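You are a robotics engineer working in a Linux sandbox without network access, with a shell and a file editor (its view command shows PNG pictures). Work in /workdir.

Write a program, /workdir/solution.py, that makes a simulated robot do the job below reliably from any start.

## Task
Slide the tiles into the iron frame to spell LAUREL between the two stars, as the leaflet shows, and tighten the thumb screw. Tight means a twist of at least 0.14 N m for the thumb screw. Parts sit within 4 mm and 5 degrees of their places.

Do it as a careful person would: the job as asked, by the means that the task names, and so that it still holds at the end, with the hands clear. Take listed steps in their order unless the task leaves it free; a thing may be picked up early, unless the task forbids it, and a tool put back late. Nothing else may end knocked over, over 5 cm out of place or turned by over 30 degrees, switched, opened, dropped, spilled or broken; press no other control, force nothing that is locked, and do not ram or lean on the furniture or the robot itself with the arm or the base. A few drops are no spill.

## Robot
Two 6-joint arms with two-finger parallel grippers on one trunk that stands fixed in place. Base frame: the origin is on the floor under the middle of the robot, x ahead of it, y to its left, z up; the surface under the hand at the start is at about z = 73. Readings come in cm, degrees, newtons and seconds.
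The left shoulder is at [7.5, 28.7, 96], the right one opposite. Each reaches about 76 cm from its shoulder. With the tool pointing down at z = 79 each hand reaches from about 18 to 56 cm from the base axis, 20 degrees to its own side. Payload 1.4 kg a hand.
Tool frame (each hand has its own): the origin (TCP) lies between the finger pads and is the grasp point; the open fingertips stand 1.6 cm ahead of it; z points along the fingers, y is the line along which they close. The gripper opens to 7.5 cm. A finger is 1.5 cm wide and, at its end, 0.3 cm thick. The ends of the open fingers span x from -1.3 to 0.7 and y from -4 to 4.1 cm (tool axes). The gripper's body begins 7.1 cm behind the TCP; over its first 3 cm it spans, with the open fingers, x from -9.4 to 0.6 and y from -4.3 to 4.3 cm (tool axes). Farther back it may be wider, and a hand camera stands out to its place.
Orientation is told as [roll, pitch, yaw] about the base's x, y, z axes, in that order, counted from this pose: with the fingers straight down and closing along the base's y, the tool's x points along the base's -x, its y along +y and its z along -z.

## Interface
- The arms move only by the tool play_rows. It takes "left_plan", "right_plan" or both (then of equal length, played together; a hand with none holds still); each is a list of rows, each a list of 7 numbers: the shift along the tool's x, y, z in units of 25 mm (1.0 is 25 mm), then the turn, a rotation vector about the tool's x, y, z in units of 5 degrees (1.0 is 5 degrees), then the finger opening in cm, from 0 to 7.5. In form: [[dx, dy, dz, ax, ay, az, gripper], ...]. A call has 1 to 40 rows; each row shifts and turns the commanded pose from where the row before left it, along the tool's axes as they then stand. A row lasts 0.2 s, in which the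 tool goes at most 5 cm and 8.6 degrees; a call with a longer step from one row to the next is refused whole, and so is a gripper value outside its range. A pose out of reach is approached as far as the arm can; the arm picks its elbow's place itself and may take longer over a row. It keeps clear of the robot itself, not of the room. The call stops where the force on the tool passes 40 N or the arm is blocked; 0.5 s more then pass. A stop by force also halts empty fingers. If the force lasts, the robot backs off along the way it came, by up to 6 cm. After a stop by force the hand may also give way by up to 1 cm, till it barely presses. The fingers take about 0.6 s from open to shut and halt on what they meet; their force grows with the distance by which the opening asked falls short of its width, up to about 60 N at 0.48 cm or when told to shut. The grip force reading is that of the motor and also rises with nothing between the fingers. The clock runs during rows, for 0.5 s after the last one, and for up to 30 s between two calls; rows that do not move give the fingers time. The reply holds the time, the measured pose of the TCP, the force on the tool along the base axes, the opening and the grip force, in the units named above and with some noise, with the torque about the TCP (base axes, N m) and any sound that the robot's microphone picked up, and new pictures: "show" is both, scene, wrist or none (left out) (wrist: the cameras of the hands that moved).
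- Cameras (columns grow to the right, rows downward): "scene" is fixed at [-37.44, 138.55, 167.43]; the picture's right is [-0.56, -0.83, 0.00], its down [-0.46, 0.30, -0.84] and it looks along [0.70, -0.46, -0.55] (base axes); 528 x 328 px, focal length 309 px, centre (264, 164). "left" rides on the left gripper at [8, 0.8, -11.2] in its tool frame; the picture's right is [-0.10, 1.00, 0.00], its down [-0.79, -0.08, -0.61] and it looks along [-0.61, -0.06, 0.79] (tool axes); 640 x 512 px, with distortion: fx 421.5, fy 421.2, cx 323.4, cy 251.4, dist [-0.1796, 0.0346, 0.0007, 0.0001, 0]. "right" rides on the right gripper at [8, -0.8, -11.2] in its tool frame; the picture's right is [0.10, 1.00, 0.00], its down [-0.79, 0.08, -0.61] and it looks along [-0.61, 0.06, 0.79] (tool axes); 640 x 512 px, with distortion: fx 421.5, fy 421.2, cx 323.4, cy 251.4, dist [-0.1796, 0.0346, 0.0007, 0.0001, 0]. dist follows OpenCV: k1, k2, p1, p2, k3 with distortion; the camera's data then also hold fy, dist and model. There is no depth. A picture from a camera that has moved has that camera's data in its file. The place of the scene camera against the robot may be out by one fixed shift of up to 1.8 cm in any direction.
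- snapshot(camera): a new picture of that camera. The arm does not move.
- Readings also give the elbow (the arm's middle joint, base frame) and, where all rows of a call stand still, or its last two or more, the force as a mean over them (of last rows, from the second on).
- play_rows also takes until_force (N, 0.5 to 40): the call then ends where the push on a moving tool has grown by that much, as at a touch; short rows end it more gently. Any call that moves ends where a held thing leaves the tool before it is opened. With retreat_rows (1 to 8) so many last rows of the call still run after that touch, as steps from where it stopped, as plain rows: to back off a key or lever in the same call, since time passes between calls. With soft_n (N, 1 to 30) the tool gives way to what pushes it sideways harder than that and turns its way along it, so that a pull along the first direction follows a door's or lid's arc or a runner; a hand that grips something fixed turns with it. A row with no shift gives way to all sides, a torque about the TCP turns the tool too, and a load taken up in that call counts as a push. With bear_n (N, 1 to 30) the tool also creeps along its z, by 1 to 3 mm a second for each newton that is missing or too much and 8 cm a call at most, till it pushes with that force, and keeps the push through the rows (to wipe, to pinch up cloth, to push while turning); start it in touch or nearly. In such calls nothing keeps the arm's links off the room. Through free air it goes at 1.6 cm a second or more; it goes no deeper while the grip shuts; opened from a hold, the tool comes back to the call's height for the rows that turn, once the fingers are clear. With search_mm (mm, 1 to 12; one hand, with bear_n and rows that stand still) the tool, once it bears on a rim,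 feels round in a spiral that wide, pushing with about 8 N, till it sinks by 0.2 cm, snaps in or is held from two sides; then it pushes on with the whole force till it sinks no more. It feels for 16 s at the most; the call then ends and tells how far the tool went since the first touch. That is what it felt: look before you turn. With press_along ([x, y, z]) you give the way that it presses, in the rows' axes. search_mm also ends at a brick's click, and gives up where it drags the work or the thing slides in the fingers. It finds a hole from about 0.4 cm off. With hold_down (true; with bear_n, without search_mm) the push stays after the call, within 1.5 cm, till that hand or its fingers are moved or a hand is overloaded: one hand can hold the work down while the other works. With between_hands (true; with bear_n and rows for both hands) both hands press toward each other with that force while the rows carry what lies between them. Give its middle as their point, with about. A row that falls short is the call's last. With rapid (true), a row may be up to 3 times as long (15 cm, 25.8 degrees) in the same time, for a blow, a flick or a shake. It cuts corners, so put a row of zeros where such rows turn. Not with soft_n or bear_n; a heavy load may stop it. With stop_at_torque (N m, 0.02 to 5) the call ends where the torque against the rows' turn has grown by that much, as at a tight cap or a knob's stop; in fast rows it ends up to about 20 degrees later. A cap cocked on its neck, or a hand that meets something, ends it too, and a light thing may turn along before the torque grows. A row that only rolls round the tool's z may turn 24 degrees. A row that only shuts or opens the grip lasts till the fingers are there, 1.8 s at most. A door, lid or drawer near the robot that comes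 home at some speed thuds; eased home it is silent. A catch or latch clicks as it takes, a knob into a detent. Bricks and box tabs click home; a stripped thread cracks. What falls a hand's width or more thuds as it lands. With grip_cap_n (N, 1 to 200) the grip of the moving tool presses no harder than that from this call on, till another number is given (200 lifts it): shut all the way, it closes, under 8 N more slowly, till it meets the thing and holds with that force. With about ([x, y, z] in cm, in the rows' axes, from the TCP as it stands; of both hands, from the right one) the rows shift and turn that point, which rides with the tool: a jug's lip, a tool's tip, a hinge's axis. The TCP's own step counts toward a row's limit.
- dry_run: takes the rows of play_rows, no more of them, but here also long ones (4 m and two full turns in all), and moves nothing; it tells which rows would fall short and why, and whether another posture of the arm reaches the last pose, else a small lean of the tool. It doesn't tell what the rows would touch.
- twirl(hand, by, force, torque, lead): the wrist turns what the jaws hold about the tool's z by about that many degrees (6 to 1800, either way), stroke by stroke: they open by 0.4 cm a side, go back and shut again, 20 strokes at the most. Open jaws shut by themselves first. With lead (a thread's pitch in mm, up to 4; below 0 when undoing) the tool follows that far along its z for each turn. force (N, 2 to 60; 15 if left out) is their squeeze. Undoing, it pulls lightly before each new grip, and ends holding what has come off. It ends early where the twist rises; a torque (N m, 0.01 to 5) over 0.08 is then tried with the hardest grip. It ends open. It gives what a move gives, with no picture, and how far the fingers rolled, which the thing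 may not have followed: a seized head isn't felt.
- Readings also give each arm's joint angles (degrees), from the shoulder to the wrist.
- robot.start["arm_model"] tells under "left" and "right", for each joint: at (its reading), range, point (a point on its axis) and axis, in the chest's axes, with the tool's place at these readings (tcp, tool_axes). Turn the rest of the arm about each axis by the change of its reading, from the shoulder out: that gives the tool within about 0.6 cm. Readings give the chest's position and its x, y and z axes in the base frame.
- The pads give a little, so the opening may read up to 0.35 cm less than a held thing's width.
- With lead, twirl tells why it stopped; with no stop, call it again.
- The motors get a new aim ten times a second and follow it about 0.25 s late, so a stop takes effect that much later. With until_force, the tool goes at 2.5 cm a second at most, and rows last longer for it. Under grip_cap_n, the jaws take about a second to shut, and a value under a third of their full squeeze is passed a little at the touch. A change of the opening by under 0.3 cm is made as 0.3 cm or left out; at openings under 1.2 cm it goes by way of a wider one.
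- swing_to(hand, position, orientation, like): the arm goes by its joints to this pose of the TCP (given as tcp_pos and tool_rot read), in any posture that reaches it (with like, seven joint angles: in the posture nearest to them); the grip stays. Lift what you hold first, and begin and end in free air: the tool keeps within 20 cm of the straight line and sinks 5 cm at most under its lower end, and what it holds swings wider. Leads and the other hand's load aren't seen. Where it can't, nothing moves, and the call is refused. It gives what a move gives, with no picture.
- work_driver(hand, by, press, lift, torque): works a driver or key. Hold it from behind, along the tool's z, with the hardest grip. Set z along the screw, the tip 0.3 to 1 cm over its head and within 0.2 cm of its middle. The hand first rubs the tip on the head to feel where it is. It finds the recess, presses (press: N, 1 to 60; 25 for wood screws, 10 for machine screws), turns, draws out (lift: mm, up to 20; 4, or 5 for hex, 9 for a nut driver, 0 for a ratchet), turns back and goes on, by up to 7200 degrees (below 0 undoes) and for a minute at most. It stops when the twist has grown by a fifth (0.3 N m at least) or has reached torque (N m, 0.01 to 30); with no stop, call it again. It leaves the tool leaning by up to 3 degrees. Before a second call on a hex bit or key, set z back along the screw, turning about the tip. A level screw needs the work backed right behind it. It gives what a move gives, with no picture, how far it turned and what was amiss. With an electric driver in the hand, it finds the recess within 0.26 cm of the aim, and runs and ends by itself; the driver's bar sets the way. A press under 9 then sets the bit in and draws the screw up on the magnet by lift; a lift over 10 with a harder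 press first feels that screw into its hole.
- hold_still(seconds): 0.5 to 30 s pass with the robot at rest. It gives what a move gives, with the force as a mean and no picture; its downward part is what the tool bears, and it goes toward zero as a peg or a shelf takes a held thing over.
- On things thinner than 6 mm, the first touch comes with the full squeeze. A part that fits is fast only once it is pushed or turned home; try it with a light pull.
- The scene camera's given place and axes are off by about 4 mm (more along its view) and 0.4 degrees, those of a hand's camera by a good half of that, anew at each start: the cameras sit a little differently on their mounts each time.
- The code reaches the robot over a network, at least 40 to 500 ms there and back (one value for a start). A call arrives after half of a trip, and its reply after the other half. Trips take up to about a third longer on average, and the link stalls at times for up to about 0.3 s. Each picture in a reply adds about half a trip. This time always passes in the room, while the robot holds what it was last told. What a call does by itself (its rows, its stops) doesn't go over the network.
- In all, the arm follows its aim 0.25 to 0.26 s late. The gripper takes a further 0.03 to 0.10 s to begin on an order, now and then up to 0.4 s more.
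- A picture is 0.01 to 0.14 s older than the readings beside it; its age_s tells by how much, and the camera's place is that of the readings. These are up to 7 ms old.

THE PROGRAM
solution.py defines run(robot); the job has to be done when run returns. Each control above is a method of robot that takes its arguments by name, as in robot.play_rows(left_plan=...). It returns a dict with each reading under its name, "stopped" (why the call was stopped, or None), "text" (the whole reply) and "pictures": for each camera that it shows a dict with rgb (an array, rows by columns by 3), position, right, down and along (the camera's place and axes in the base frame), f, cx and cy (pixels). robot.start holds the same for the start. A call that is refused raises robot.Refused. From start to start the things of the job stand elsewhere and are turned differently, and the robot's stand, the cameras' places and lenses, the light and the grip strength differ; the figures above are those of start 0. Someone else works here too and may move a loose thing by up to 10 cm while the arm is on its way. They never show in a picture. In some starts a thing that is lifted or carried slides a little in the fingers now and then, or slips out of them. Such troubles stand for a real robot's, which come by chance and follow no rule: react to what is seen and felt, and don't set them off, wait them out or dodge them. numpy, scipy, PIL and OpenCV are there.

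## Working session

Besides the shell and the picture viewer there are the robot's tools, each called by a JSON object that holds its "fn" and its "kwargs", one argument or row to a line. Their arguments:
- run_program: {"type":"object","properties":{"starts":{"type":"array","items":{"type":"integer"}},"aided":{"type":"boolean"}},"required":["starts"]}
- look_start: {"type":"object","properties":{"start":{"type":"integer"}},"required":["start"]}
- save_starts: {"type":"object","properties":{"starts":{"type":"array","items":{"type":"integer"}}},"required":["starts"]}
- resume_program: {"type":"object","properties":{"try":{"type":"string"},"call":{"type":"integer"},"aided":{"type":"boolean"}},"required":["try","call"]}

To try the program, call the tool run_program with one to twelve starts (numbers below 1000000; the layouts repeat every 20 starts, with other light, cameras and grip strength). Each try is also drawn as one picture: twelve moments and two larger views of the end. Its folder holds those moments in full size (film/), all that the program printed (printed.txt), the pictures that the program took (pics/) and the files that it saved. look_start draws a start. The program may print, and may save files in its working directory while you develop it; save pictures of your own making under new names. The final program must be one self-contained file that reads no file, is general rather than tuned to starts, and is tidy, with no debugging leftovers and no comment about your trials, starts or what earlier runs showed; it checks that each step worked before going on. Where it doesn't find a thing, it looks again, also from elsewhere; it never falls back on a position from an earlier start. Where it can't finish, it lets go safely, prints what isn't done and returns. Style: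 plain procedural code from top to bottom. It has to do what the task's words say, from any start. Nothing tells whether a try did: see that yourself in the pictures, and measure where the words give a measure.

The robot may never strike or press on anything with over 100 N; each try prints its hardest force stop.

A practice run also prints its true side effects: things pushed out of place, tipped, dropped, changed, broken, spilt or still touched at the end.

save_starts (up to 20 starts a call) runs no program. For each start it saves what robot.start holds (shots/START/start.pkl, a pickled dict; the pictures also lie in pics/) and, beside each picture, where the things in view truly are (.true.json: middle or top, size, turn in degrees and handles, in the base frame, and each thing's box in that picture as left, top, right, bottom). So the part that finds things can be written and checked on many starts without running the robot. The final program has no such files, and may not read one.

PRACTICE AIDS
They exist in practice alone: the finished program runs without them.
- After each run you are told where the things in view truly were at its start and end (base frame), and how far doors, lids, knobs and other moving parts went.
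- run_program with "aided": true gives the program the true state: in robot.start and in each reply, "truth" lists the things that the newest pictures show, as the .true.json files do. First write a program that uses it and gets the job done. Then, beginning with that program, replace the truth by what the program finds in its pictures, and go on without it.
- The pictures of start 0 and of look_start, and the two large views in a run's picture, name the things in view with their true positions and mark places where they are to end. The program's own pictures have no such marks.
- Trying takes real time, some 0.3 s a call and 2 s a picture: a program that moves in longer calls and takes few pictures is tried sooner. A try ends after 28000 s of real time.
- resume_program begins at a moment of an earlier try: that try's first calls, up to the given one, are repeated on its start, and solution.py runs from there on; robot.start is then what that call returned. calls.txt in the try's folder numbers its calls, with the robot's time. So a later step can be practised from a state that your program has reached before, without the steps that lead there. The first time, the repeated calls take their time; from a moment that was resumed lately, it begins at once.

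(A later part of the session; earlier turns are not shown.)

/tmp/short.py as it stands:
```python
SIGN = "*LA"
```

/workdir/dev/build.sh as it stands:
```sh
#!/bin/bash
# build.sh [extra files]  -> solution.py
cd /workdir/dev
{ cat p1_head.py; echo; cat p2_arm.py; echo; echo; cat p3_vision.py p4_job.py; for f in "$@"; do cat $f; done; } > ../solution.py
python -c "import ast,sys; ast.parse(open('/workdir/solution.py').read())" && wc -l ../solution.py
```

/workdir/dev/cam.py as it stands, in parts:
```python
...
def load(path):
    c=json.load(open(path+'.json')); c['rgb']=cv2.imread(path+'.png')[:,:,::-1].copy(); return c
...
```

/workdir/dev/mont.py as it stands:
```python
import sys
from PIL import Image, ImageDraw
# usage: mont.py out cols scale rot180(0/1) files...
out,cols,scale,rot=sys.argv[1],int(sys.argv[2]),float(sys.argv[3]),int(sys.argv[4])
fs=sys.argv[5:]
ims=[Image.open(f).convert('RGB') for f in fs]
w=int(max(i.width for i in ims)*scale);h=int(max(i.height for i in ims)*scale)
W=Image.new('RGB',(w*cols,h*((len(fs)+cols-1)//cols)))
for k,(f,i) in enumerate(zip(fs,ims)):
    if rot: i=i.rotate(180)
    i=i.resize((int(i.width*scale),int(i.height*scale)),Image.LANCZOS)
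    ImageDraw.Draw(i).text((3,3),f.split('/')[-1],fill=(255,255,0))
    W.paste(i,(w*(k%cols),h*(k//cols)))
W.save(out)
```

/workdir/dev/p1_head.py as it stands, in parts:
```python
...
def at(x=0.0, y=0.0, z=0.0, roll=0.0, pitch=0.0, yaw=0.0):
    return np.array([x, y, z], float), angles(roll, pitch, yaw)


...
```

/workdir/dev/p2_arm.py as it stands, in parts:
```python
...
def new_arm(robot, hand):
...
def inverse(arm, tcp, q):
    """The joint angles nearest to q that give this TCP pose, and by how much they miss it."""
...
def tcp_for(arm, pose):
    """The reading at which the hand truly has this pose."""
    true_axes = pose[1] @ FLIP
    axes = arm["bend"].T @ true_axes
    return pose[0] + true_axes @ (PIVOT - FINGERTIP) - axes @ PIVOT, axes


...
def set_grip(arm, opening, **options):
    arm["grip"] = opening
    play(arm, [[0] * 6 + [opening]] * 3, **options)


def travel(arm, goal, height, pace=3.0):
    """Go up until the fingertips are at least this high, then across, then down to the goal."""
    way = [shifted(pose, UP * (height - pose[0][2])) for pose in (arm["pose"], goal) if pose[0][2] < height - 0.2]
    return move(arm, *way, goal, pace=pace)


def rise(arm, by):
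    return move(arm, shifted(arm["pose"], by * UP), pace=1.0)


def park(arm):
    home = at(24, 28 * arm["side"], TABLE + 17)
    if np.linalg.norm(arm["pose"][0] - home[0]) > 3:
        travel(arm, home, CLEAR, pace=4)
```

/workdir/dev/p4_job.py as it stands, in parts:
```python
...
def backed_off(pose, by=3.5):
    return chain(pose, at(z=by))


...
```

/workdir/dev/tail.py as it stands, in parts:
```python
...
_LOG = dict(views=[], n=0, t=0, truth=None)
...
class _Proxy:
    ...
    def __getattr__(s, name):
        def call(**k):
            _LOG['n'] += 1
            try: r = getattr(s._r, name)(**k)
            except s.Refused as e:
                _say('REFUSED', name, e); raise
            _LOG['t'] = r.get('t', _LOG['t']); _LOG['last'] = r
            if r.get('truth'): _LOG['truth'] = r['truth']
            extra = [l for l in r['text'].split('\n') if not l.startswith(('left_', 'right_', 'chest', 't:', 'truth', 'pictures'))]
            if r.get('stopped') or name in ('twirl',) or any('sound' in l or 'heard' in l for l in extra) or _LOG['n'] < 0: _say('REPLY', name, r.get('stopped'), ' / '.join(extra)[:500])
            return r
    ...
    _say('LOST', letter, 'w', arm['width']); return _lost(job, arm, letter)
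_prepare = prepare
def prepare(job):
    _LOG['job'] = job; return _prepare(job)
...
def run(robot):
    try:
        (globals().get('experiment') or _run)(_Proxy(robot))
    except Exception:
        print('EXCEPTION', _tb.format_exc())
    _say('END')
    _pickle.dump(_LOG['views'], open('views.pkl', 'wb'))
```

View /workdir/runs/006_start0/film.png

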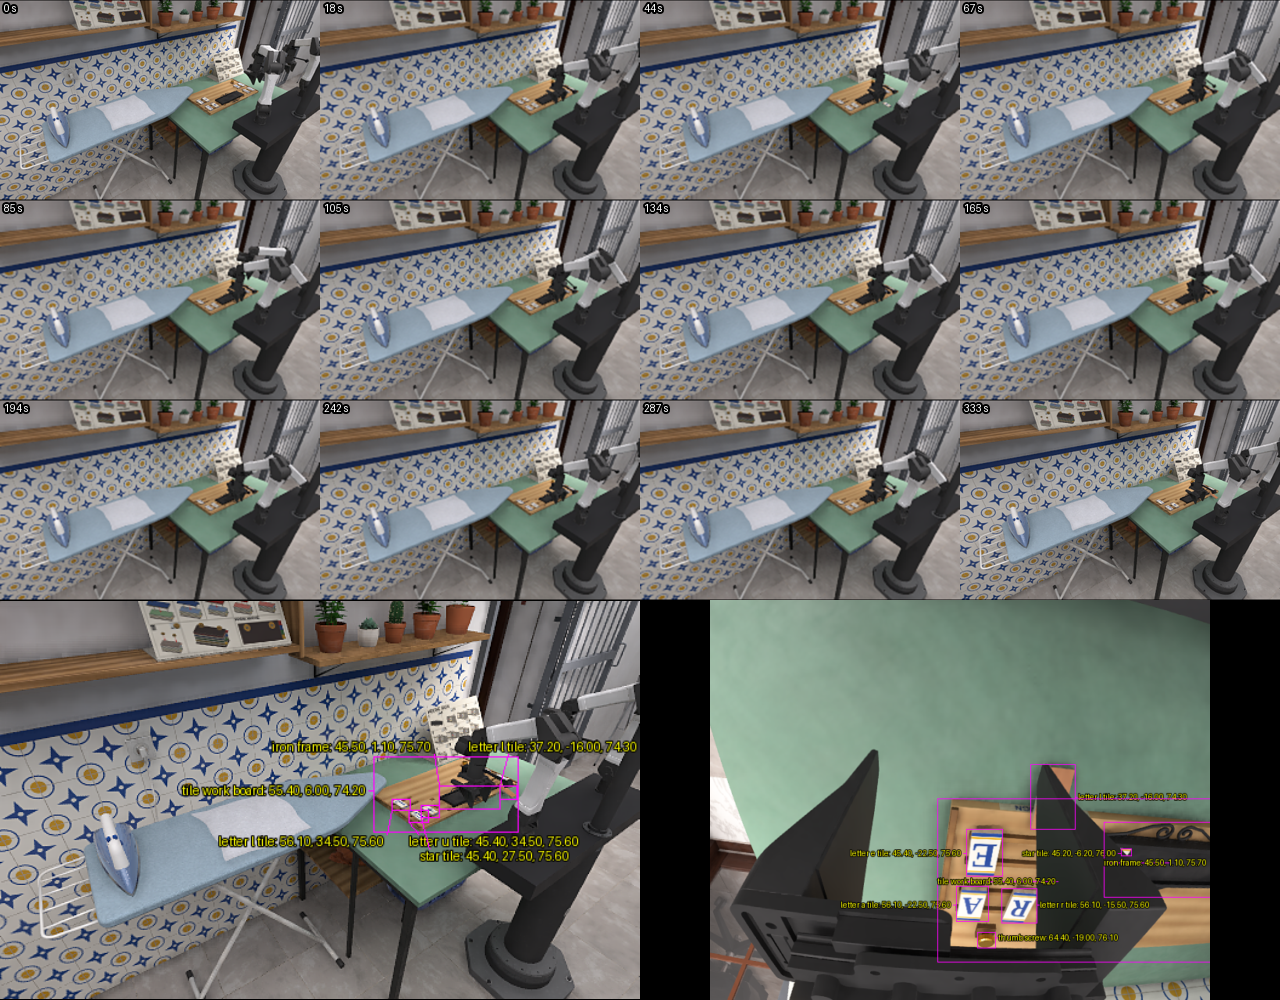

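```bash
cd /workdir; df -h . | tail -1; python - <<'EOF'
p='dev/tail.py'; s=open(p).read()
s=s.replace("_prepare = prepare\n",'''_LOG['moves'] = []
_move = move
def move(arm, *poses, **k):
    q0, lag = arm['q'], arm['lag'].copy()
    r = _move(arm, *poses, **k)
    qt = inverse(arm, tcp_for(arm, poses[-1]), arm['q'])[0]; qc = inverse(arm, arm['aim'], arm['q'])[0]
    _LOG['moves'].append(dict(n=_LOG['n'], hand=arm['hand'], by=_sys._getframe(1).f_code.co_name, q0=q0, qt=qt, qc=qc, q=arm['q'], lag=lag, k=k, goal=poses[-1], pose=arm['pose'], F=arm['reply'][arm['hand'] + '_wrist_force'], done=r))
    return r
_prepare = prepare
''').replace("    _pickle.dump(_LOG['views']","    _pickle.dump(_LOG['moves'], open('moves.pkl', 'wb'))\n    _pickle.dump(_LOG['views']")
s=s.replace("'truth', 'pictures'))","'truth', 'pictures', 'right joints', 'left joints', 'stopped'))")
open(p,'w').write(s)
EOF
cat > /tmp/exp1.py <<'EOF'
def experiment(robot):
    job = dict(left=new_arm(robot, "left"), right=new_arm(robot, "right"), tiles=[], frame=None, screw=None, placed=0)
    _LOG['job'] = job
    park(job['left']); arm = job['right']; park(arm); arm['grip'] = 5.5
    for rep in range(2):
      for x, y, z, yaw in ((32, 0, 76, 0), (46.9, -6, 79, 0), (56, -20, 80, 0), (32, 0, 76, 90), (46, -20, 79, 0)):
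        g = at(x, y, z, pitch=-22, yaw=yaw)
        travel(arm, backed_off(g), z + 5)
        move(arm, backed_off(g, 1.8), g, pace=1.0)
        for i in range(2):
            set_grip(arm, 5.5)
            _LOG['moves'].append(dict(_LOG['moves'][-1], by='wait', q=arm['q'], pose=arm['pose']))
            move(arm, g, pace=1.0, touching=True)
        rise(arm, 2)
    move(arm, at(46.9, -6, 81, pitch=-22, roll=17)); move(arm, at(46.9, -6, 79, pitch=-22, roll=17), pace=1)
    for y in range(-5, 8): move(arm, at(46.9, y, 79, pitch=-22, roll=17), pace=0.7, touching=True)
EOF
dev/build.sh tail.py /tmp/exp1.py
cat > dev/moves.py <<'EOF'
import pickle,sys,numpy as np
np.set_printoptions(precision=2,suppress=True,linewidth=220,floatmode='fixed',sign=' ')
M=pickle.load(open(sys.argv[1]+'/moves.pkl','rb'))
a,b=(int(sys.argv[2]),int(sys.argv[3])) if len(sys.argv)>3 else (0,9999)
for m in M:
    if a<=m['n']<=b: print('%3d %s %-9s'%(m['n'],m['hand'][0],m['by'][:9]),'err',m['pose'][0]-m['goal'][0],'go',np.clip(m['qt']-m['q0'],-9.9,9.9)[:4],'lead',(m['qc']-m['qt'])[:4],'lag',(m['qc']-m['q'])[:4],'Fz',m['F'][2])
EOF
```

```text
/dev/vda        252G  1.7G   80G   3% /
1008 ../solution.py
```

{"fn": "run_program", "kwargs": {
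  "starts": [0,1],
  "aided": true
}}

```text
start 0: the program ran to its end; ended at 156 s after 89 calls; force stops 0; side effects: none; picture: runs/007_start0/film.png
truly, at the start (base frame, cm): star tile middle [56.1, 27.5, 75.6], turned -88.0 degrees; letter l tile middle [45.4, -15.5, 75.6], turned -93.0 degrees; letter a tile middle [56.1, -22.5, 75.6], turned -89.0 degrees; letter u tile middle [45.4, 34.5, 75.6], turned 88.0 degrees; letter r tile middle [56.1, -15.5, 75.6], turned -92.0 degrees; letter e tile middle [45.4, -22.5, 75.6], turned -87.0 degrees; letter l tile middle [56.1, 34.5, 75.6], turned 91.0 degrees; star tile middle [45.4, 27.5, 75.6], turned -91.0 degrees; iron frame middle [46.9, 6.0, 75.3], turned -90.0 degrees; tile work board middle [55.4, 6.0, 74.2], turned -90.0 degrees
truly, at the end (base frame, cm): star tile middle [56.1, 27.5, 75.6], turned -88.0 degrees; letter l tile middle [45.4, -15.5, 75.6], turned -93.0 degrees; letter a tile middle [56.1, -22.5, 75.6], turned -89.0 degrees; letter u tile middle [45.4, 34.5, 75.6], turned 88.0 degrees; letter e tile middle [45.4, -22.5, 75.6], turned -87.0 degrees; letter l tile middle [56.1, 34.5, 75.6], turned 91.0 degrees; star tile middle [45.4, 27.5, 75.6], turned -91.0 degrees; iron frame middle [46.9, 6.0, 75.3], turned -90.0 degrees; tile work board middle [55.4, 6.0, 74.2], turned -90.0 degrees
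[89 156s] END

start 1: the program ran to its end; ended at 159 s after 89 calls; force stops 0; side effects: none; picture: runs/007_start1/film.png
truly, at the start (base frame, cm): star tile middle [56.1, 32.5, 75.6], turned -88.0 degrees; letter l tile middle [45.4, -10.5, 75.6], turned -93.0 degrees; letter a tile middle [56.1, -17.5, 75.6], turned -89.0 degrees; letter u tile middle [45.4, 39.5, 75.6], turned 88.0 degrees; letter r tile middle [56.1, -10.5, 75.6], turned -92.0 degrees; letter e tile middle [45.4, -17.5, 75.6], turned -87.0 degrees; letter l tile middle [56.1, 39.5, 75.6], turned 91.0 degrees; star tile middle [45.4, 32.5, 75.6], turned -91.0 degrees; iron frame middle [46.9, 11.0, 75.3], turned -90.0 degrees; tile work board middle [55.4, 11.0, 74.2], turned -90.0 degrees
truly, at the end (base frame, cm): star tile middle [56.1, 32.5, 75.6], turned -88.0 degrees; letter l tile middle [45.4, -10.5, 75.6], turned -93.0 degrees; letter a tile middle [56.1, -17.5, 75.6], turned -89.0 degrees; letter u tile middle [45.4, 39.5, 75.6], turned 88.0 degrees; letter r tile middle [56.1, -10.5, 75.6], turned -92.0 degrees; letter e tile middle [45.4, -17.5, 75.6], turned -87.0 degrees; letter l tile middle [56.1, 39.5, 75.6], turned 91.0 degrees; star tile middle [45.4, 32.5, 75.6], turned -91.0 degrees; thumb screw middle [64.4, -14.0, 76.1], turned -90.0 degrees; iron frame middle [46.9, 11.0, 75.3], turned -90.0 degrees; tile work board middle [55.4, 11.0, 74.2], turned -90.0 degrees
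[89 159s] END
```

```bash
cd /workdir; python dev/moves.py runs/007_start0 0 200 | cut -c1-160
```

```text
  3 l travel    err [ 0.10  0.16  0.20] go [-9.90 -9.90  9.90 -9.90] lead [-0.20 -0.90  0.40 -0.30] lag [-0.12 -0.36  0.54 -0.41] Fz 0.8
  4 r travel    err [ 0.01  0.21  0.22] go [ 9.90 -9.90  9.90 -9.82] lead [ 0.20 -0.90  0.40 -0.30] lag [-0.09 -0.29  0.48 -0.46] Fz 1.3
  5 r travel    err [-0.10 -0.04 -0.28] go [ 9.90  9.90 -9.90 -9.90] lead [ 0.13  0.90  0.42 -0.34] lag [ 0.12  0.41  0.54 -0.38] Fz 0.9
  6 r experimen err [-0.10 -0.04 -0.14] go [-1.58  5.00  0.07 -5.97] lead [-0.20  0.77 -0.39 -0.36] lag [-0.36  0.49 -0.26 -0.58] Fz 1.4
  6 r wait      err [-0.09 -0.03 -0.14] go [-1.58  5.00  0.07 -5.97] lead [-0.20  0.77 -0.39 -0.36] lag [-0.36  0.47 -0.22 -0.60] Fz 1.4
  8 r experimen err [ 0.07  0.04 -0.11] go [-0.15 -0.30  0.17 -0.24] lead [-0.24 -0.75  0.42 -0.41] lag [-0.25 -0.89  0.30  0.06] Fz -0.7
  8 r wait      err [ 0.08  0.03 -0.12] go [-0.15 -0.30  0.17 -0.24] lead [-0.24 -0.75  0.42 -0.41] lag [-0.23 -0.90  0.29  0.09] Fz -0.7
 10 r experimen err [-0.02  0.06  0.04] go [ 0.01 -0.15 -0.13  0.50] lead [-0.06 -0.75 -0.40  0.30] lag [-0.19 -0.95  0.10 -0.29] Fz -0.4
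 11 r rise      err [-0.01 -0.14 -0.07] go [ 0.00 -2.60 -1.21  3.81] lead [-0.06 -0.75 -0.40  0.30] lag [ 0.07 -0.72 -0.62  0.38] Fz -1.1
 12 r travel    err [ 0.08 -0.02  0.02] go [-9.90  6.41 -9.90  9.76] lead [-0.24  0.71  0.42 -0.41] lag [-0.32  0.92  0.02  0.11] Fz 1.1
 13 r experimen err [ 0.13 -0.07  0.02] go [-0.97  5.34 -1.33 -3.85] lead [-0.26  0.75 -0.44 -0.41] lag [-0.11  0.51  0.05 -0.78] Fz 0.7
 13 r wait      err [ 0.14 -0.07  0.03] go [-0.97  5.34 -1.33 -3.85] lead [-0.26  0.75 -0.44 -0.41] lag [-0.12  0.57 -0.05 -0.66] Fz 0.7
 15 r experimen err [ 0.01  0.05 -0.04] go [ 0.14 -0.18  0.40 -0.25] lead [ 0.12 -0.75  0.42 -0.50] lag [ 0.10 -0.61  0.03  0.03] Fz -0.7
 15 r wait      err [-0.08  0.01 -0.14] go [ 0.14 -0.18  0.40 -0.25] lead [ 0.12 -0.75  0.42 -0.50] lag [ 0.08 -0.63 -0.15  0.11] Fz -0.7
 17 r experimen err [-0.03 -0.18 -0.01] go [-0.05  0.12 -0.58  0.62] lead [-0.22  0.69 -0.32  0.31] lag [-0.06  0.61 -0.14 -0.14] Fz 0.5
 18 r rise      err [-0.07 -0.02 -0.12] go [-0.00 -1.77 -1.80  3.56] lead [-0.05 -0.75 -0.32  0.32] lag [-0.03 -0.97 -0.18  0.10] Fz -0.5
 19 r travel    err [ 0.05 -0.06  0.16] go [-9.90  2.03 -8.80  3.51] lead [-0.22  0.70  0.42 -0.50] lag [-0.24  0.97  0.26 -0.35] Fz 0.5
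 20 r experimen err [-0.05 -0.03 -0.13] go [-0.34  5.61 -2.06 -3.31] lead [-0.23  0.76 -0.27 -0.51] lag [-0.30  0.51 -0.09 -0.72] Fz -0.2
 20 r wait      err [-0.04 -0.03 -0.12] go [-0.34  5.61 -2.06 -3.31] lead [-0.23  0.76 -0.27 -0.51] lag [-0.30  0.50 -0.03 -0.76] Fz -0.2
 22 r experimen err [ 0.08  0.04 -0.07] go [-0.07 -0.26  0.24 -0.25] lead [-0.23 -0.80  0.42 -0.55] lag [-0.30 -0.87  0.34 -0.23] Fz -0.4
 22 r wait      err [ 0.08  0.04 -0.07] go [-0.07 -0.26  0.24 -0.25] lead [-0.23 -0.80  0.42 -0.55] lag [-0.30 -0.87  0.34 -0.23] Fz -0.4
 24 r experimen err [ 0.05 -0.06  0.14] go [-0.07 -0.07 -0.08  0.33] lead [-0.23 -0.80 -0.24  0.26] lag [-0.18 -0.80  0.09 -0.09] Fz 0.3
 25 r rise      err [-0.03  0.01 -0.17] go [ 0.00 -1.37 -2.22  3.60] lead [-0.05 -0.80 -0.24  0.26] lag [-0.11 -1.31  0.35 -0.26] Fz -1.1
 26 r travel    err [ 0.08 -0.04 -0.00] go [ 9.90 -9.90  9.90 -9.90] lead [ 0.12  0.70  0.42 -0.55] lag [ 0.23  0.67  0.46 -0.57] Fz 1.8
 27 r experimen err [-0.07 -0.08 -0.09] go [ 1.49  5.84 -0.47 -5.74] lead [ 0.15  0.70 -0.09 -0.56] lag [ 0.19  0.51  0.04 -0.87] Fz 0.5
 27 r wait      err [-0.07 -0.07 -0.09] go [ 1.49  5.84 -0.47 -5.74] lead [ 0.15  0.70 -0.09 -0.56] lag [ 0.18  0.50  0.06 -0.88] Fz 0.5
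 29 r experimen err [ 0.09  0.00  0.05] go [ 0.03 -0.20  0.15 -0.32] lead [-0.03 -0.93  0.43 -0.64] lag [ 0.02 -0.81  0.34 -0.44] Fz -1.1
 29 r wait      err [ 0.15  0.07  0.13] go [ 0.03 -0.20  0.15 -0.32] lead [-0.03 -0.93  0.43 -0.64] lag [ 0.02 -0.76  0.45 -0.46] Fz -1.1
 31 r experimen err [-0.03 -0.01  0.04] go [ 0.05  0.17  0.02  0.18] lead [ 0.16  0.66  0.18  0.13] lag [ 0.20  0.76  0.11  0.10] Fz 0.6
 32 r rise      err [-0.04 -0.23 -0.00] go [ 0.00 -2.68 -1.20  3.87] lead [-0.03 -0.93 -0.06  0.13] lag [ 0.16 -0.88 -0.06 -0.35] Fz -1.4
 33 r travel    err [ 0.08  0.07 -0.05] go [-9.90 -6.10 -1.10  1.92] lead [-0.23  0.66  0.43 -0.64] lag [-0.32  0.57  0.38 -0.31] Fz 1.1
 34 r experimen err [-0.12 -0.09 -0.13] go [-0.61  5.92 -0.84 -4.95] lead [-0.25  0.65 -0.05 -0.64] lag [-0.10  0.55 -0.18 -0.69] Fz -0.1
 34 r wait      err [-0.03 -0.06 -0.13] go [-0.61  5.92 -0.84 -4.95] lead [-0.25  0.65 -0.05 -0.64] lag [-0.14  0.53 -0.18 -0.47] Fz -0.1
 36 r experimen err [ 0.01  0.07  0.04] go [ 0.12 -0.13 -0.13  0.17] lead [ 0.16 -0.91 -0.09  0.01] lag [ 0.02 -0.86 -0.08  0.04] Fz -0.2
 36 r wait      err [ 0.02  0.05  0.04] go [ 0.12 -0.13 -0.13  0.17] lead [ 0.16 -0.91 -0.09  0.01] lag [ 0.05 -0.88 -0.06  0.02] Fz -0.2
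 38 r experimen err [ 0.14  0.03  0.02] go [-0.11  0.04  0.03  0.01] lead [-0.21 -0.14  0.17 -0.32] lag [-0.19 -0.21  0.29 -0.15] Fz -0.4
 39 r rise      err [ 0.09  0.05  0.08] go [ 0.00 -2.29 -1.67  3.96] lead [-0.03 -0.92 -0.09  0.01] lag [-0.09 -0.87  0.00  0.07] Fz 0.6
 40 r travel    err [ 0.14  0.16  0.13] go [ 9.90  0.48  3.29  4.37] lead [ 0.16  0.63  0.43 -0.65] lag [ 0.25  0.54  0.89 -0.80] Fz 0.1
 41 r experimen err [ 0.05 -0.01 -0.09] go [-1.48  5.41  0.42 -6.08] lead [-0.21  0.61 -0.06 -0.65] lag [-0.20  0.57 -0.30 -0.19] Fz 0.4
 41 r wait      err [ 0.05  0.00 -0.09] go [-1.48  5.41  0.42 -6.08] lead [-0.21  0.61 -0.06 -0.65] lag [-0.21  0.56 -0.28 -0.20] Fz 0.4
 43 r experimen err [-0.12  0.08  0.06] go [-0.00 -0.05 -0.22  0.45] lead [-0.01 -0.90 -0.07  0.03] lag [-0.19 -0.84  0.01 -0.21] Fz -1.6
 43 r wait      err [-0.07  0.04  0.05] go [-0.00 -0.05 -0.22  0.45] lead [-0.01 -0.90 -0.07  0.03] lag [-0.09 -0.85 -0.01 -0.16] Fz -1.6
 45 r experimen err [ 0.11 -0.02 -0.04] go [-0.08  0.06  0.06 -0.18] lead [-0.21  0.60  0.54 -0.53] lag [-0.11  0.48  0.63 -0.45] Fz 1.2
 46 r rise      err [-0.04 -0.10 -0.01] go [ 0.00 -2.63 -1.19  3.82] lead [-0.01 -0.91 -0.07  0.03] lag [ 0.03 -0.73 -0.38  0.18] Fz -0.7
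 47 r travel    err [ 0.14  0.09  0.15] go [-9.90  6.65 -9.90  9.90] lead [-0.21  0.60  0.54 -0.53] lag [-0.27  0.50  1.04 -0.80] Fz 0.8
 48 r experimen err [ 0.09  0.11  0.08] go [-0.95  5.02 -0.43 -4.64] lead [-0.23  0.57 -0.13 -0.54] lag [-0.28  0.46  0.23 -0.69] Fz 1.7
 48 r wait      err [ 0.09  0.10  0.08] go [-0.95  5.02 -0.43 -4.64] lead [-0.23  0.57 -0.13 -0.54] lag [-0.27  0.47  0.21 -0.68] Fz 1.7
 50 r experimen err [ 0.20  0.01  0.09] go [-0.04 -0.09  0.34 -0.14] lead [-0.24 -0.86  0.55 -0.57] lag [-0.13 -0.93  0.85 -0.54] Fz -0.4
 50 r wait      err [ 0.21  0.00  0.12] go [-0.04 -0.09  0.34 -0.14] lead [-0.24 -0.86  0.55 -0.57] lag [-0.13 -0.84  0.75 -0.44] Fz -0.4
 52 r experimen err [-0.03  0.09  0.06] go [ 0.11  0.02  0.20  0.14] lead [ 0.18 -0.16  0.55  0.07] lag [ 0.05 -0.16  0.70 -0.08] Fz 0.2
 53 r rise      err [ 0.04 -0.03 -0.17] go [-0.00 -1.76 -1.80  3.57] lead [-0.03 -0.86 -0.05  0.06] lag [ 0.05 -1.25  0.25 -0.06] Fz 0.0
 54 r travel    err [ 0.20  0.01  0.28] go [-9.90  1.93 -8.66  3.91] lead [-0.24  0.55  0.54 -0.57] lag [-0.29  0.40  1.41 -1.13] Fz 1.3
 55 r experimen err [ 0.02 -0.09  0.04] go [-0.38  5.19 -1.03 -4.02] lead [-0.25  0.50  0.04 -0.58] lag [-0.15  0.53  0.09 -0.66] Fz 0.3
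 55 r wait      err [ 0.03 -0.09  0.04] go [-0.38  5.19 -1.03 -4.02] lead [-0.25  0.50  0.04 -0.58] lag [-0.15  0.50  0.13 -0.68] Fz 0.3
 57 r experimen err [-0.01  0.07  0.13] go [ 0.10 -0.00  0.10 -0.10] lead [ 0.18 -0.22  0.55 -0.59] lag [ 0.08 -0.15  0.72 -0.85] Fz -0.2
 57 r wait      err [-0.00  0.03  0.11] go [ 0.10 -0.00  0.10 -0.10] lead [ 0.18 -0.22  0.55 -0.59] lag [ 0.12 -0.17  0.71 -0.83] Fz -0.2
 59 r experimen err [ 0.17 -0.06  0.09] go [-0.06  0.05  0.17 -0.24] lead [-0.23  0.52  0.54 -0.59] lag [-0.11  0.54  0.66 -0.40] Fz 0.5
 60 r rise      err [-0.02  0.01 -0.19] go [ 0.00 -1.39 -2.20  3.59] lead [-0.02 -0.96  0.04  0.03] lag [-0.04 -1.48  0.61 -0.44] Fz -1.6
 61 r travel    err [ 0.15  0.04  0.09] go [ 9.90 -9.90  9.90 -9.90] lead [ 0.19  0.52  0.54 -0.59] lag [ 0.45  0.56  0.65 -0.53] Fz 0.3
 62 r experimen err [-0.14 -0.20 -0.02] go [ 1.65  5.91 -0.40 -5.66] lead [ 0.25  0.51  0.19 -0.58] lag [ 0.28  0.63  0.00 -0.94] Fz 1.2
 62 r wait      err [-0.14 -0.19 -0.02] go [ 1.65  5.91 -0.40 -5.66] lead [ 0.25  0.51  0.19 -0.58] lag [ 0.27  0.62  0.02 -0.95] Fz 1.2
 64 r experimen err [ 0.05 -0.06 -0.07] go [ 0.02  0.11 -0.17 -0.37] lead [ 0.02  0.54  0.18 -0.67] lag [ 0.17  0.33  0.38 -0.86] Fz 0.7
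 64 r wait      err [ 0.05 -0.04 -0.06] go [ 0.02  0.11 -0.17 -0.37] lead [ 0.02  0.54  0.18 -0.67] lag [ 0.15  0.32  0.43 -0.89] Fz 0.7
 66 r experimen err [ 0.14  0.02  0.11] go [ 0.13 -0.22  0.25 -0.22] lead [ 0.26 -1.09  0.57 -0.67] lag [ 0.32 -1.03  0.78 -0.84] Fz -1.3
 67 r rise      err [-0.02 -0.15  0.06] go [ 0.00 -2.66 -1.20  3.87] lead [ 0.02 -1.09  0.18 -0.08] lag [ 0.14 -0.79 -0.14 -0.07] Fz -0.1
 68 r travel    err [ 0.10  0.06  0.01] go [-9.90 -5.91 -1.12  2.28] lead [-0.23  0.55  0.57 -0.67] lag [-0.17  0.62  0.39 -0.20] Fz 1.7
 69 r experimen err [-0.07  0.01 -0.02] go [-0.46  6.09 -0.96 -4.80] lead [-0.21  0.54  0.11 -0.67] lag [-0.13  0.53  0.11 -0.80] Fz -0.4
 69 r wait      err [-0.07  0.01 -0.03] go [-0.46  6.09 -0.96 -4.80] lead [-0.21  0.54  0.11 -0.67] lag [-0.14  0.52  0.10 -0.79] Fz -0.4
 71 r experimen err [ 0.04  0.20  0.04] go [ 0.08 -0.02 -0.00 -0.12] lead [ 0.26 -0.24  0.33 -0.70] lag [ 0.02 -0.19  0.31 -0.51] Fz -0.2
 71 r wait      err [ 0.06  0.15  0.05] go [ 0.08 -0.02 -0.00 -0.12] lead [ 0.26 -0.24  0.33 -0.70] lag [ 0.09 -0.19  0.34 -0.54] Fz -0.2
 73 r experimen err [-0.10 -0.10 -0.05] go [-0.17  0.05  0.01  0.15] lead [-0.19  0.54  0.34 -0.08] lag [-0.05  0.50  0.34 -0.32] Fz 0.7
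 74 r rise      err [-0.06  0.00 -0.07] go [ 0.00 -2.30 -1.66  3.96] lead [ 0.03 -1.02  0.10 -0.08] lag [ 0.05 -0.97 -0.16  0.16] Fz -1.3
 75 r experimen err [-0.03  0.05 -0.15] go [ 9.90  7.74 -9.90 -3.31] lead [ 0.26  0.54  0.04 -0.70] lag [ 0.10  0.54 -0.35 -0.15] Fz 0.5
 76 r experimen err [ 0.07  0.05  0.09] go [-0.16  2.15  1.11 -3.11] lead [-0.19  0.54  0.57 -0.56] lag [-0.16  0.58  0.66 -0.52] Fz 0.8
 77 r experimen err [-0.05 -0.01 -0.08] go [ 1.22  0.85 -1.33  0.53] lead [ 0.22  0.55 -0.06 -0.02] lag [ 0.19  0.57 -0.32  0.24] Fz 0.7
 78 r experimen err [ 0.07 -0.05  0.01] go [ 1.13  0.88 -1.76  0.81] lead [ 0.22  0.55 -0.06 -0.02] lag [ 0.32  0.59 -0.18  0.19] Fz 0.5
 79 r experimen err [ 0.06 -0.06  0.06] go [ 1.23  0.95 -1.71  0.81] lead [ 0.22  0.55 -0.06 -0.02] lag [ 0.35  0.60 -0.04 -0.04] Fz -0.3
 80 r experimen err [-0.02 -0.02  0.03] go [ 1.23  1.00 -1.67  0.64] lead [ 0.22  0.54 -0.05 -0.03] lag [ 0.25  0.67 -0.23  0.09] Fz 0.5
 81 r experimen err [ 0.01 -0.01  0.04] go [ 1.11  1.12 -1.96  0.84] lead [ 0.22  0.54 -0.05 -0.03] lag [ 0.26  0.62 -0.12  0.03] Fz 0.6
 82 r experimen err [-0.03 -0.04  0.03] go [ 1.10  1.12 -1.95  0.83] lead [ 0.22  0.54 -0.05 -0.03] lag [ 0.26  0.71 -0.31  0.13] Fz -0.1
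 83 r experimen err [-0.06  0.09  0.05] go [ 1.08  1.26 -2.25  1.00] lead [ 0.22  0.54 -0.05 -0.03] lag [ 0.10  0.64 -0.14  0.03] Fz 0.3
 84 r experimen err [-0.02  0.04 -0.02] go [ 0.90  1.25 -2.19  0.97] lead [ 0.22  0.54 -0.05 -0.03] lag [ 0.20  0.49 -0.03 -0.02] Fz 0.3
 85 r experimen err [ 0.03  0.01  0.06] go [ 0.97  1.16 -2.20  0.99] lead [ 0.22  0.55 -0.06 -0.02] lag [ 0.25  0.59 -0.02 -0.04] Fz 0.2
 86 r experimen err [-0.02 -0.02  0.08] go [ 0.99  1.31 -2.31  1.03] lead [ 0.22  0.55 -0.06 -0.02] lag [ 0.24  0.74 -0.25  0.04] Fz 0.1
 87 r experimen err [ 0.06  0.01  0.14] go [ 0.96  1.53 -2.68  1.19] lead [ 0.22  0.55 -0.06 -0.02] lag [ 0.29  0.54  0.28 -0.37] Fz 0.8
 88 r experimen err [ 0.08  0.05  0.05] go [ 0.99  1.41 -2.31  0.87] lead [ 0.22  0.55 -0.06 -0.02] lag [ 0.29  0.40  0.29 -0.19] Fz 0.4
 89 r experimen err [ 0.06 -0.04  0.14] go [ 0.97  1.35 -2.46  1.15] lead [ 0.22  0.55 -0.06 -0.02] lag [ 0.34  0.72 -0.11 -0.03] Fz 0.1
```

```bash
cd /workdir; python dev/mont.py /tmp/m.png 3 0.9 1 runs/006_start0/pics/{009_left,013_right,035_right,053_right,058_right,064_right}.png
```

```text
(no output)
```

View /tmp/m.png

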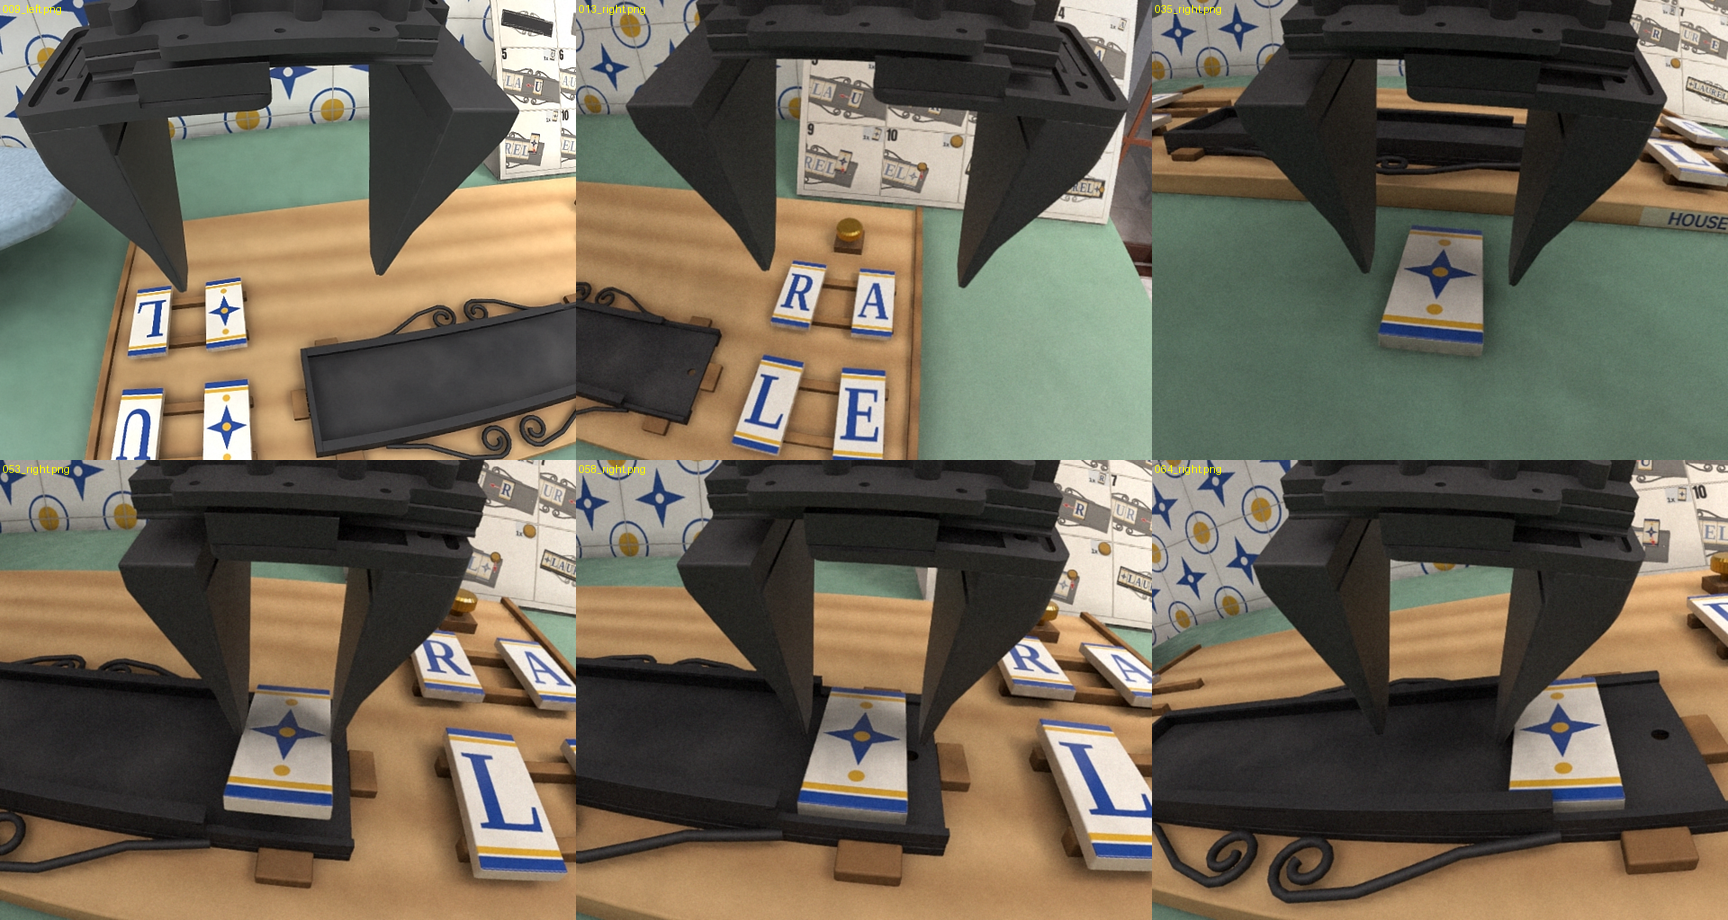

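```bash
cd /workdir; python - <<'EOF'
p='dev/tail.py'; s=open(p).read()
s=s.replace("            _LOG['n'] += 1\n","            _LOG['n'] += 1\n            if _LOG['n'] > _LOG.get('limit', 9999): raise KeyError('limit')\n")
open(p,'w').write(s)
EOF
echo '_LOG["limit"] = 52' > /tmp/short.py; dev/build.sh tail.py /tmp/short.py
```

```text
994 ../solution.py
```

{"fn": "run_program", "kwargs": {
  "starts": [0],
  "aided": true
}}

```text
start 0: the program ran to its end; ended at 80 s after 52 calls; force stops 0; side effects: none; picture: runs/008_start0/film.png
truly, at the start (base frame, cm): star tile middle [56.1, 27.5, 75.6], turned -88.0 degrees; letter l tile middle [45.4, -15.5, 75.6], turned -93.0 degrees; letter a tile middle [56.1, -22.5, 75.6], turned -89.0 degrees; letter u tile middle [45.4, 34.5, 75.6], turned 88.0 degrees; letter r tile middle [56.1, -15.5, 75.6], turned -92.0 degrees; letter e tile middle [45.4, -22.5, 75.6], turned -87.0 degrees; letter l tile middle [56.1, 34.5, 75.6], turned 91.0 degrees; star tile middle [45.4, 27.5, 75.6], turned -91.0 degrees; iron frame middle [46.9, 6.0, 75.3], turned -90.0 degrees; tile work board middle [55.4, 6.0, 74.2], turned -90.0 degrees
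truly, at the end (base frame, cm): star tile middle [46.9, -4.8, 75.5], turned -92.0 degrees; letter u tile middle [45.4, 34.5, 75.6], turned 88.0 degrees; letter r tile middle [56.1, -15.5, 75.6], turned -92.0 degrees; letter l tile middle [56.1, 34.5, 75.6], turned 91.0 degrees; star tile middle [45.4, 27.5, 75.6], turned -91.0 degrees; thumb screw middle [64.4, -19.0, 76.1], turned -90.0 degrees; iron frame middle [46.9, 6.0, 75.3], turned -90.0 degrees; tile work board middle [55.4, 6.0, 74.2], turned -90.0 degrees
1 2.76 2.19 | -0.5 6.7 -0.1) w 3.40 F [-3.5, -2.0, 0.2] t:0.98/95
[42 64s] measure_tile seat_tile * hand-in-tile (-0.51 -0.01 -0.27 | -0.4 -22.2 0.2) in-frame (-0.35 2.72 2.26 | -0.4 6.7 -0.2) w 3.40 F [1.1, 1.6, -0.9] t:1.00/97
[44 66s] measure_tile seat_tile * hand-in-tile (-0.51 -0.01 -0.27 | -0.4 -22.2 0.2) in-frame (-0.24 2.78 2.37 | -0.2 6.2 -0.1) w 3.40 F [2.9, 1.3, -1.6] t:0.99/96
[48 72s] measure_tile seat_tile * hand-in-tile (-0.29 0.02 -0.11 | -0.5 -21.1 0.2) in-frame (0.02 3.06 0.75 | 0.4 -0.6 0.0) w 4.39 F [2.1, 0.8, -0.6] f:0.66/106 t:0.96/125
[52 80s] measure_tile push_home * hand-in-tile None in-frame None w 4.39 F [-2.5, -1.9, 0.3] t:0.17/22
[52 80s] measure_tile push_home * hand-in-tile None in-frame None w 4.39 F [-2.5, -1.9, 0.3] t:0.17/22 t:0.54/63
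[52 80s] LOST * w 4.39
EXCEPTION Traceback (most recent call last):
  File "solution.py", line 988, in run
    (globals().get('experiment') or _run)(_Proxy(robot))
    ~~~~~~~~~~~~~~~~~~~~~~~~~~~~~~~~~~~~~^^^^^^^^^^^^^^^
  File "solution.py", line 911, in run
    if not any(insert_tile(job, letter) for _ in range(8)):
           ~~~^^^^^^^^^^^^^^^^^^^^^^^^^^^^^^^^^^^^^^^^^^^^
  File "solution.py", line 911, in <genexpr>
    if not any(insert_tile(job, letter) for _ in range(8)):
               ~~~~~~~~~~~^^^^^^^^^^^^^
  File "solution.py", line 955, in g
    r = f(*a, **k)
  File "solution.py", line 893, in insert_tile
    lost_tile(job, arm, letter)
    ~~~~~~~~~^^^^^^^^^^^^^^^^^^
  File "solution.py", line 973, in lost_tile
    _say('LOST', letter, 'w', arm['width']); return _lost(job, arm, letter)
                                                    ~~~~~^^^^^^^^^^^^^^^^^^
  File "solution.py", line 760, in lost_tile
    let_go(arm)
    ~~~~~~^^^^^
  File "solution.py", line 751, in let_go
    set_grip(arm, min(WIDE, max(arm["width"] + 1, TILE_WIDTH + 1)))
    ~~~~~~~~^^^^^^^^^^^^^^^^^^^^^^^^^^^^^^^^^^^^^^^^^^^^^^^^^^^^^^^
  File "solution.py", line 237, in set_grip
    play(arm, [[0] * 6 + [opening]] * 3, **options)
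    ~~~~^^^^^^^^^^^^^^^^^^^^^^^^^^^^^^^^^^^^^^^^^^^
  File "solution.py", line 193, in play
    take_readings(arm, arm["robot"].play_rows(**{arm["hand"] + "_plan": plan}, **options))
                       ~~~~~~~~~~~~~~~~~~~~~~^^^^^^^^^^^^^^^^^^^^^^^^^^^^^^^^^^^^^^^^^^^^
  File "solution.py", line 931, in call
    if _LOG['n'] > _LOG.get('limit', 9999): raise KeyError('limit')
                                            ^^^^^^^^^^^^^^^^^^^^^^^
KeyError: 'limit'

[53 80s] END
```

```bash
cd /workdir; python dev/moves.py runs/008_start0 0 200 | cut -c1-160
```

```text
  3 l travel    err [ 0.10  0.16  0.20] go [-9.90 -9.90  9.90 -9.90] lead [-0.20 -0.90  0.40 -0.30] lag [-0.12 -0.36  0.54 -0.41] Fz 0.8
  5 r travel    err [ 0.02  0.18  0.22] go [ 9.90 -9.90  9.90 -9.82] lead [ 0.20 -0.90  0.40 -0.30] lag [-0.03 -0.17  0.42 -0.42] Fz 0.8
  7 l travel    err [-0.08  0.02 -0.28] go [ 6.26  9.90 -9.90  5.40] lead [ 0.20  0.90 -0.40  0.29] lag [ 0.31  0.34 -0.21 -0.01] Fz -1.9
  9 l travel    err [ 0.06 -0.01  0.21] go [-6.67 -9.90  9.90 -6.07] lead [-0.18 -0.76  0.43  0.22] lag [-0.32 -0.46  0.73 -0.07] Fz 0.9
 10 r travel    err [-0.28 -0.05 -0.17] go [ 5.90  9.90 -9.90  5.40] lead [ 0.14  0.90 -0.40  0.30] lag [ 0.21  1.08 -1.07  0.33] Fz -0.8
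 12 r travel    err [-0.12  0.05  0.07] go [-6.27 -9.90  9.90 -5.63] lead [-0.20 -0.75  0.40  0.31] lag [-0.41 -0.21  0.16  0.24] Fz -0.5
 13 l travel    err [-0.09 -0.03 -0.03] go [-2.16  9.90 -9.90 -9.90] lead [-0.22  0.76  0.51 -0.33] lag [-0.20  0.94  0.12 -0.10] Fz 1.0
 15 l pick_tile err [-0.12  0.01  0.03] go [-0.33  5.83 -2.49 -4.40] lead [-0.21  0.80 -0.35 -0.27] lag [-0.21  0.84 -0.26 -0.70] Fz 0.6
 18 l rise      err [-0.21 -0.10 -0.36] go [-0.00 -2.57 -1.43  4.00] lead [ 0.01 -0.69 -0.33  0.22] lag [-0.14 -1.14 -0.27  0.00] Fz -0.8
 20 l travel    err [-0.21  0.20 -0.22] go [ 9.90 -9.90  9.90 -9.90] lead [ 0.23  0.82  0.51 -0.38] lag [ 0.18  0.65  0.23 -0.37] Fz 1.2
 21 l relay_til err [-0.29  0.38  0.60] go [-0.05  2.45  0.21 -3.10] lead [-0.21  0.81  0.44 -0.38] lag [-0.15  2.07  0.12 -1.97] Fz 6.8
 23 l rise      err [ 0.02  0.15 -0.09] go [ 0.00 -3.72 -0.96  4.69] lead [ 0.00 -0.80 -0.31  0.17] lag [ 0.17 -0.75 -0.68  0.53] Fz -1.5
 24 l travel    err [ 0.09  0.13  0.23] go [-9.90 -9.90  9.90  9.90] lead [-0.21 -0.79 -0.41  0.26] lag [-0.04 -0.40 -0.12 -0.02] Fz -0.1
 25 r travel    err [-0.12  0.03  0.66] go [ 9.90  9.90 -9.90 -9.90] lead [ 0.16  0.94  0.34 -0.33] lag [-0.00  1.92  0.62 -1.64] Fz 1.3
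 27 r pick_tile err [ 0.10 -0.13  0.60] go [-0.76  8.54 -3.58 -4.87] lead [-0.25  1.09 -0.55 -0.48] lag [-0.14  1.89 -0.21 -1.83] Fz 1.4
 29 r pick_tile err [ 0.02 -0.12  0.50] go [-0.08  0.93  0.29 -1.44] lead [-0.23  1.24  0.35 -0.63] lag [-0.11  2.04  0.41 -1.59] Fz 0.1
 31 r pick_tile err [-0.21 -0.18  0.36] go [ 0.12  0.72  0.12 -0.95] lead [ 0.12  1.25  0.34 -0.63] lag [ 0.14  1.94  0.22 -1.62] Fz 0.6
 33 r pick_tile err [-0.08 -0.15  0.38] go [ 0.11  0.70  0.00 -1.23] lead [ 0.12  1.25 -0.06 -0.63] lag [ 0.14  1.86  0.02 -1.67] Fz 0.9
 35 r rise      err [-0.02 -0.24  0.53] go [ 0.00 -5.91 -2.15  8.06] lead [-0.05 -0.61 -0.46  0.31] lag [ 0.16  0.06 -0.07 -1.16] Fz -1.1
 37 r travel    err [-0.16 -0.32  0.32] go [-9.90  9.90 -9.90  9.90] lead [-0.23  1.24 -0.35  0.15] lag [-0.05  1.36  0.28 -1.44] Fz 0.3
 39 r seat_tile err [-0.16 -0.23  0.10] go [ 0.82  0.41  2.28 -3.56] lead [ 0.12  1.27  0.35 -0.63] lag [ 0.26  1.15  0.89 -1.85] Fz 0.2
 41 r seat_tile err [-0.09 -0.28  0.17] go [ 0.42 -0.29  0.84 -1.38] lead [ 0.16 -0.46  0.48 -0.78] lag [ 0.40 -0.58  1.18 -2.16] Fz -0.9
 43 r seat_tile err [ 0.00 -0.22  0.28] go [ 0.24 -0.11  0.48 -1.18] lead [ 0.16 -0.46  0.48 -0.78] lag [ 0.37 -0.22  0.75 -1.55] Fz -1.6
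 45 r seat_tile err [-0.14 -0.19  0.08] go [ 0.21  0.19  0.22 -0.66] lead [ 0.16  1.24  0.48 -0.93] lag [ 0.26  1.32  0.56 -1.54] Fz -0.4
 46 r seat_tile err [-0.29  0.04  0.40] go [ 0.97 -1.25  7.86 -9.90] lead [ 0.16 -0.40  0.48 -0.93] lag [ 0.27 -0.09  1.14 -2.64] Fz 0.2
 49 r rise      err [-0.12 -0.19  0.27] go [ 0.00 -0.79 -0.39  1.18] lead [-0.01 -0.40 -0.22  0.00] lag [ 0.13 -0.19  0.18 -1.15] Fz 0.0
 50 r push_home err [ 0.02 -0.15  0.31] go [-6.07 -5.10  9.90 -9.90] lead [-0.18  1.24  0.48 -0.93] lag [-0.11  1.68  0.66 -1.70] Fz 2.1
 51 r push_home err [-0.10 -0.30  0.33] go [ 7.99  7.02 -9.90  4.40] lead [ 0.16  1.24 -0.12 -0.14] lag [ 0.39  1.73  0.05 -1.37] Fz 0.3
```

```bash
cd /workdir; python - <<'EOF'
p='dev/tail.py'; s=open(p).read()
s=s.replace("_LOG['last'] = r\n","_LOG['last'] = r\n            _LOG.setdefault('calls', []).append((_LOG['n'], name, k, {a: b for a, b in r.items() if a != 'pictures'}))\n")
s=s.replace("    _pickle.dump(_LOG['views']","    _pickle.dump(_LOG['calls'], open('calls.pkl', 'wb'))\n    _pickle.dump(_LOG['views']")
s=s.replace("    except Exception:\n","    except KeyError as e:\n        print('KeyError', e, '' if 'limit' in str(e) else _tb.format_exc())\n    except Exception:\n")
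open(p,'w').write(s)
EOF
echo '_LOG["limit"] = 27' > /tmp/short.py; dev/build.sh tail.py /tmp/short.py
```

```text
998 ../solution.py
```

{"fn": "run_program", "kwargs": {
  "starts": [0]
}}

```text
start 0: the program ran to its end; ended at 52 s after 27 calls; force stops 0; side effects: none; picture: runs/009_start0/film.png
truly, at the start (base frame, cm): star tile middle [56.1, 27.5, 75.6], turned -88.0 degrees; letter l tile middle [45.4, -15.5, 75.6], turned -93.0 degrees; letter a tile middle [56.1, -22.5, 75.6], turned -89.0 degrees; letter u tile middle [45.4, 34.5, 75.6], turned 88.0 degrees; letter r tile middle [56.1, -15.5, 75.6], turned -92.0 degrees; letter e tile middle [45.4, -22.5, 75.6], turned -87.0 degrees; letter l tile middle [56.1, 34.5, 75.6], turned 91.0 degrees; star tile middle [45.4, 27.5, 75.6], turned -91.0 degrees; iron frame middle [46.9, 6.0, 75.3], turned -90.0 degrees; tile work board middle [55.4, 6.0, 74.2], turned -90.0 degrees
truly, at the end (base frame, cm): star tile middle [31.9, 9.7, 73.3], turned -93.0 degrees; letter l tile middle [45.4, -15.5, 75.6], turned -93.0 degrees; letter a tile middle [56.1, -22.5, 75.6], turned -89.0 degrees; letter u tile middle [45.4, 34.5, 75.6], turned 88.0 degrees; letter e tile middle [45.4, -22.5, 75.6], turned -87.0 degrees; letter l tile middle [56.1, 34.5, 75.6], turned 91.0 degrees; star tile middle [45.4, 27.5, 75.6], turned -91.0 degrees; iron frame middle [46.9, 6.0, 75.3], turned -90.0 degrees; tile work board middle [55.4, 6.0, 74.2], turned -90.0 degrees
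[4 4s] calibrate_mount True [-7.44  0.64 12.85]
[6 7s] calibrate_mount True [-7.59 -0.64 12.76]
[8 10s] scan left bend [2.55 0.35 0.  ] tiles L(56.0 34.9 75.8 -178) *(56.0 27.9 75.9 3) frame None screw None
[11 15s] scan right bend [-0.89  0.23  0.  ] tiles L(56.0 34.9 75.8 -178) *(56.0 27.9 75.9 3) E(45.6 -22.6 76.0 2) L(45.7 -15.6 76.0 -4) A(56.2 -22.8 76.2 -0) R(56.2 -15.9 76.3 -3) frame (47.39 -9.33 75.01 | 0.0 0.0 -1.1) screw [ 65.57 -19.32  74.26]
[14 23s] measure_tile hover_over * hand-in-tile (-2.24 -0.22 2.37 | -0.4 -20.7 0.6) in-frame (8.17 37.61 1.01 | 0.2 -0.6 3.9) w 5.51 F [-2.3, -0.3, 1.1] t:0.98/128
[16 25s] measure_tile pick_tile * hand-in-tile (-0.56 0.07 -0.52 | 0.3 -21.4 -0.0) in-frame (8.19 37.60 1.00 | 0.1 -0.9 3.8) w 5.51 F [-1.8, -1.3, 0.6] t:0.98/128
[19 29s] measure_tile pick_tile * hand-in-tile (-0.18 0.02 -0.47 | 0.3 -22.3 -0.2) in-frame (7.90 37.53 2.93 | 0.2 -0.2 3.8) w 3.40 F [-0.3, 0.8, -0.6] t:0.99/95
[23 40s] insert_tile * -> False
[26 49s] measure_tile hover_over * hand-in-tile None in-frame None w 5.51 F [-0.1, -0.2, 1.2] t:0.11/14 t:0.97/126
KeyError 'limit' 
[28 52s] END
```

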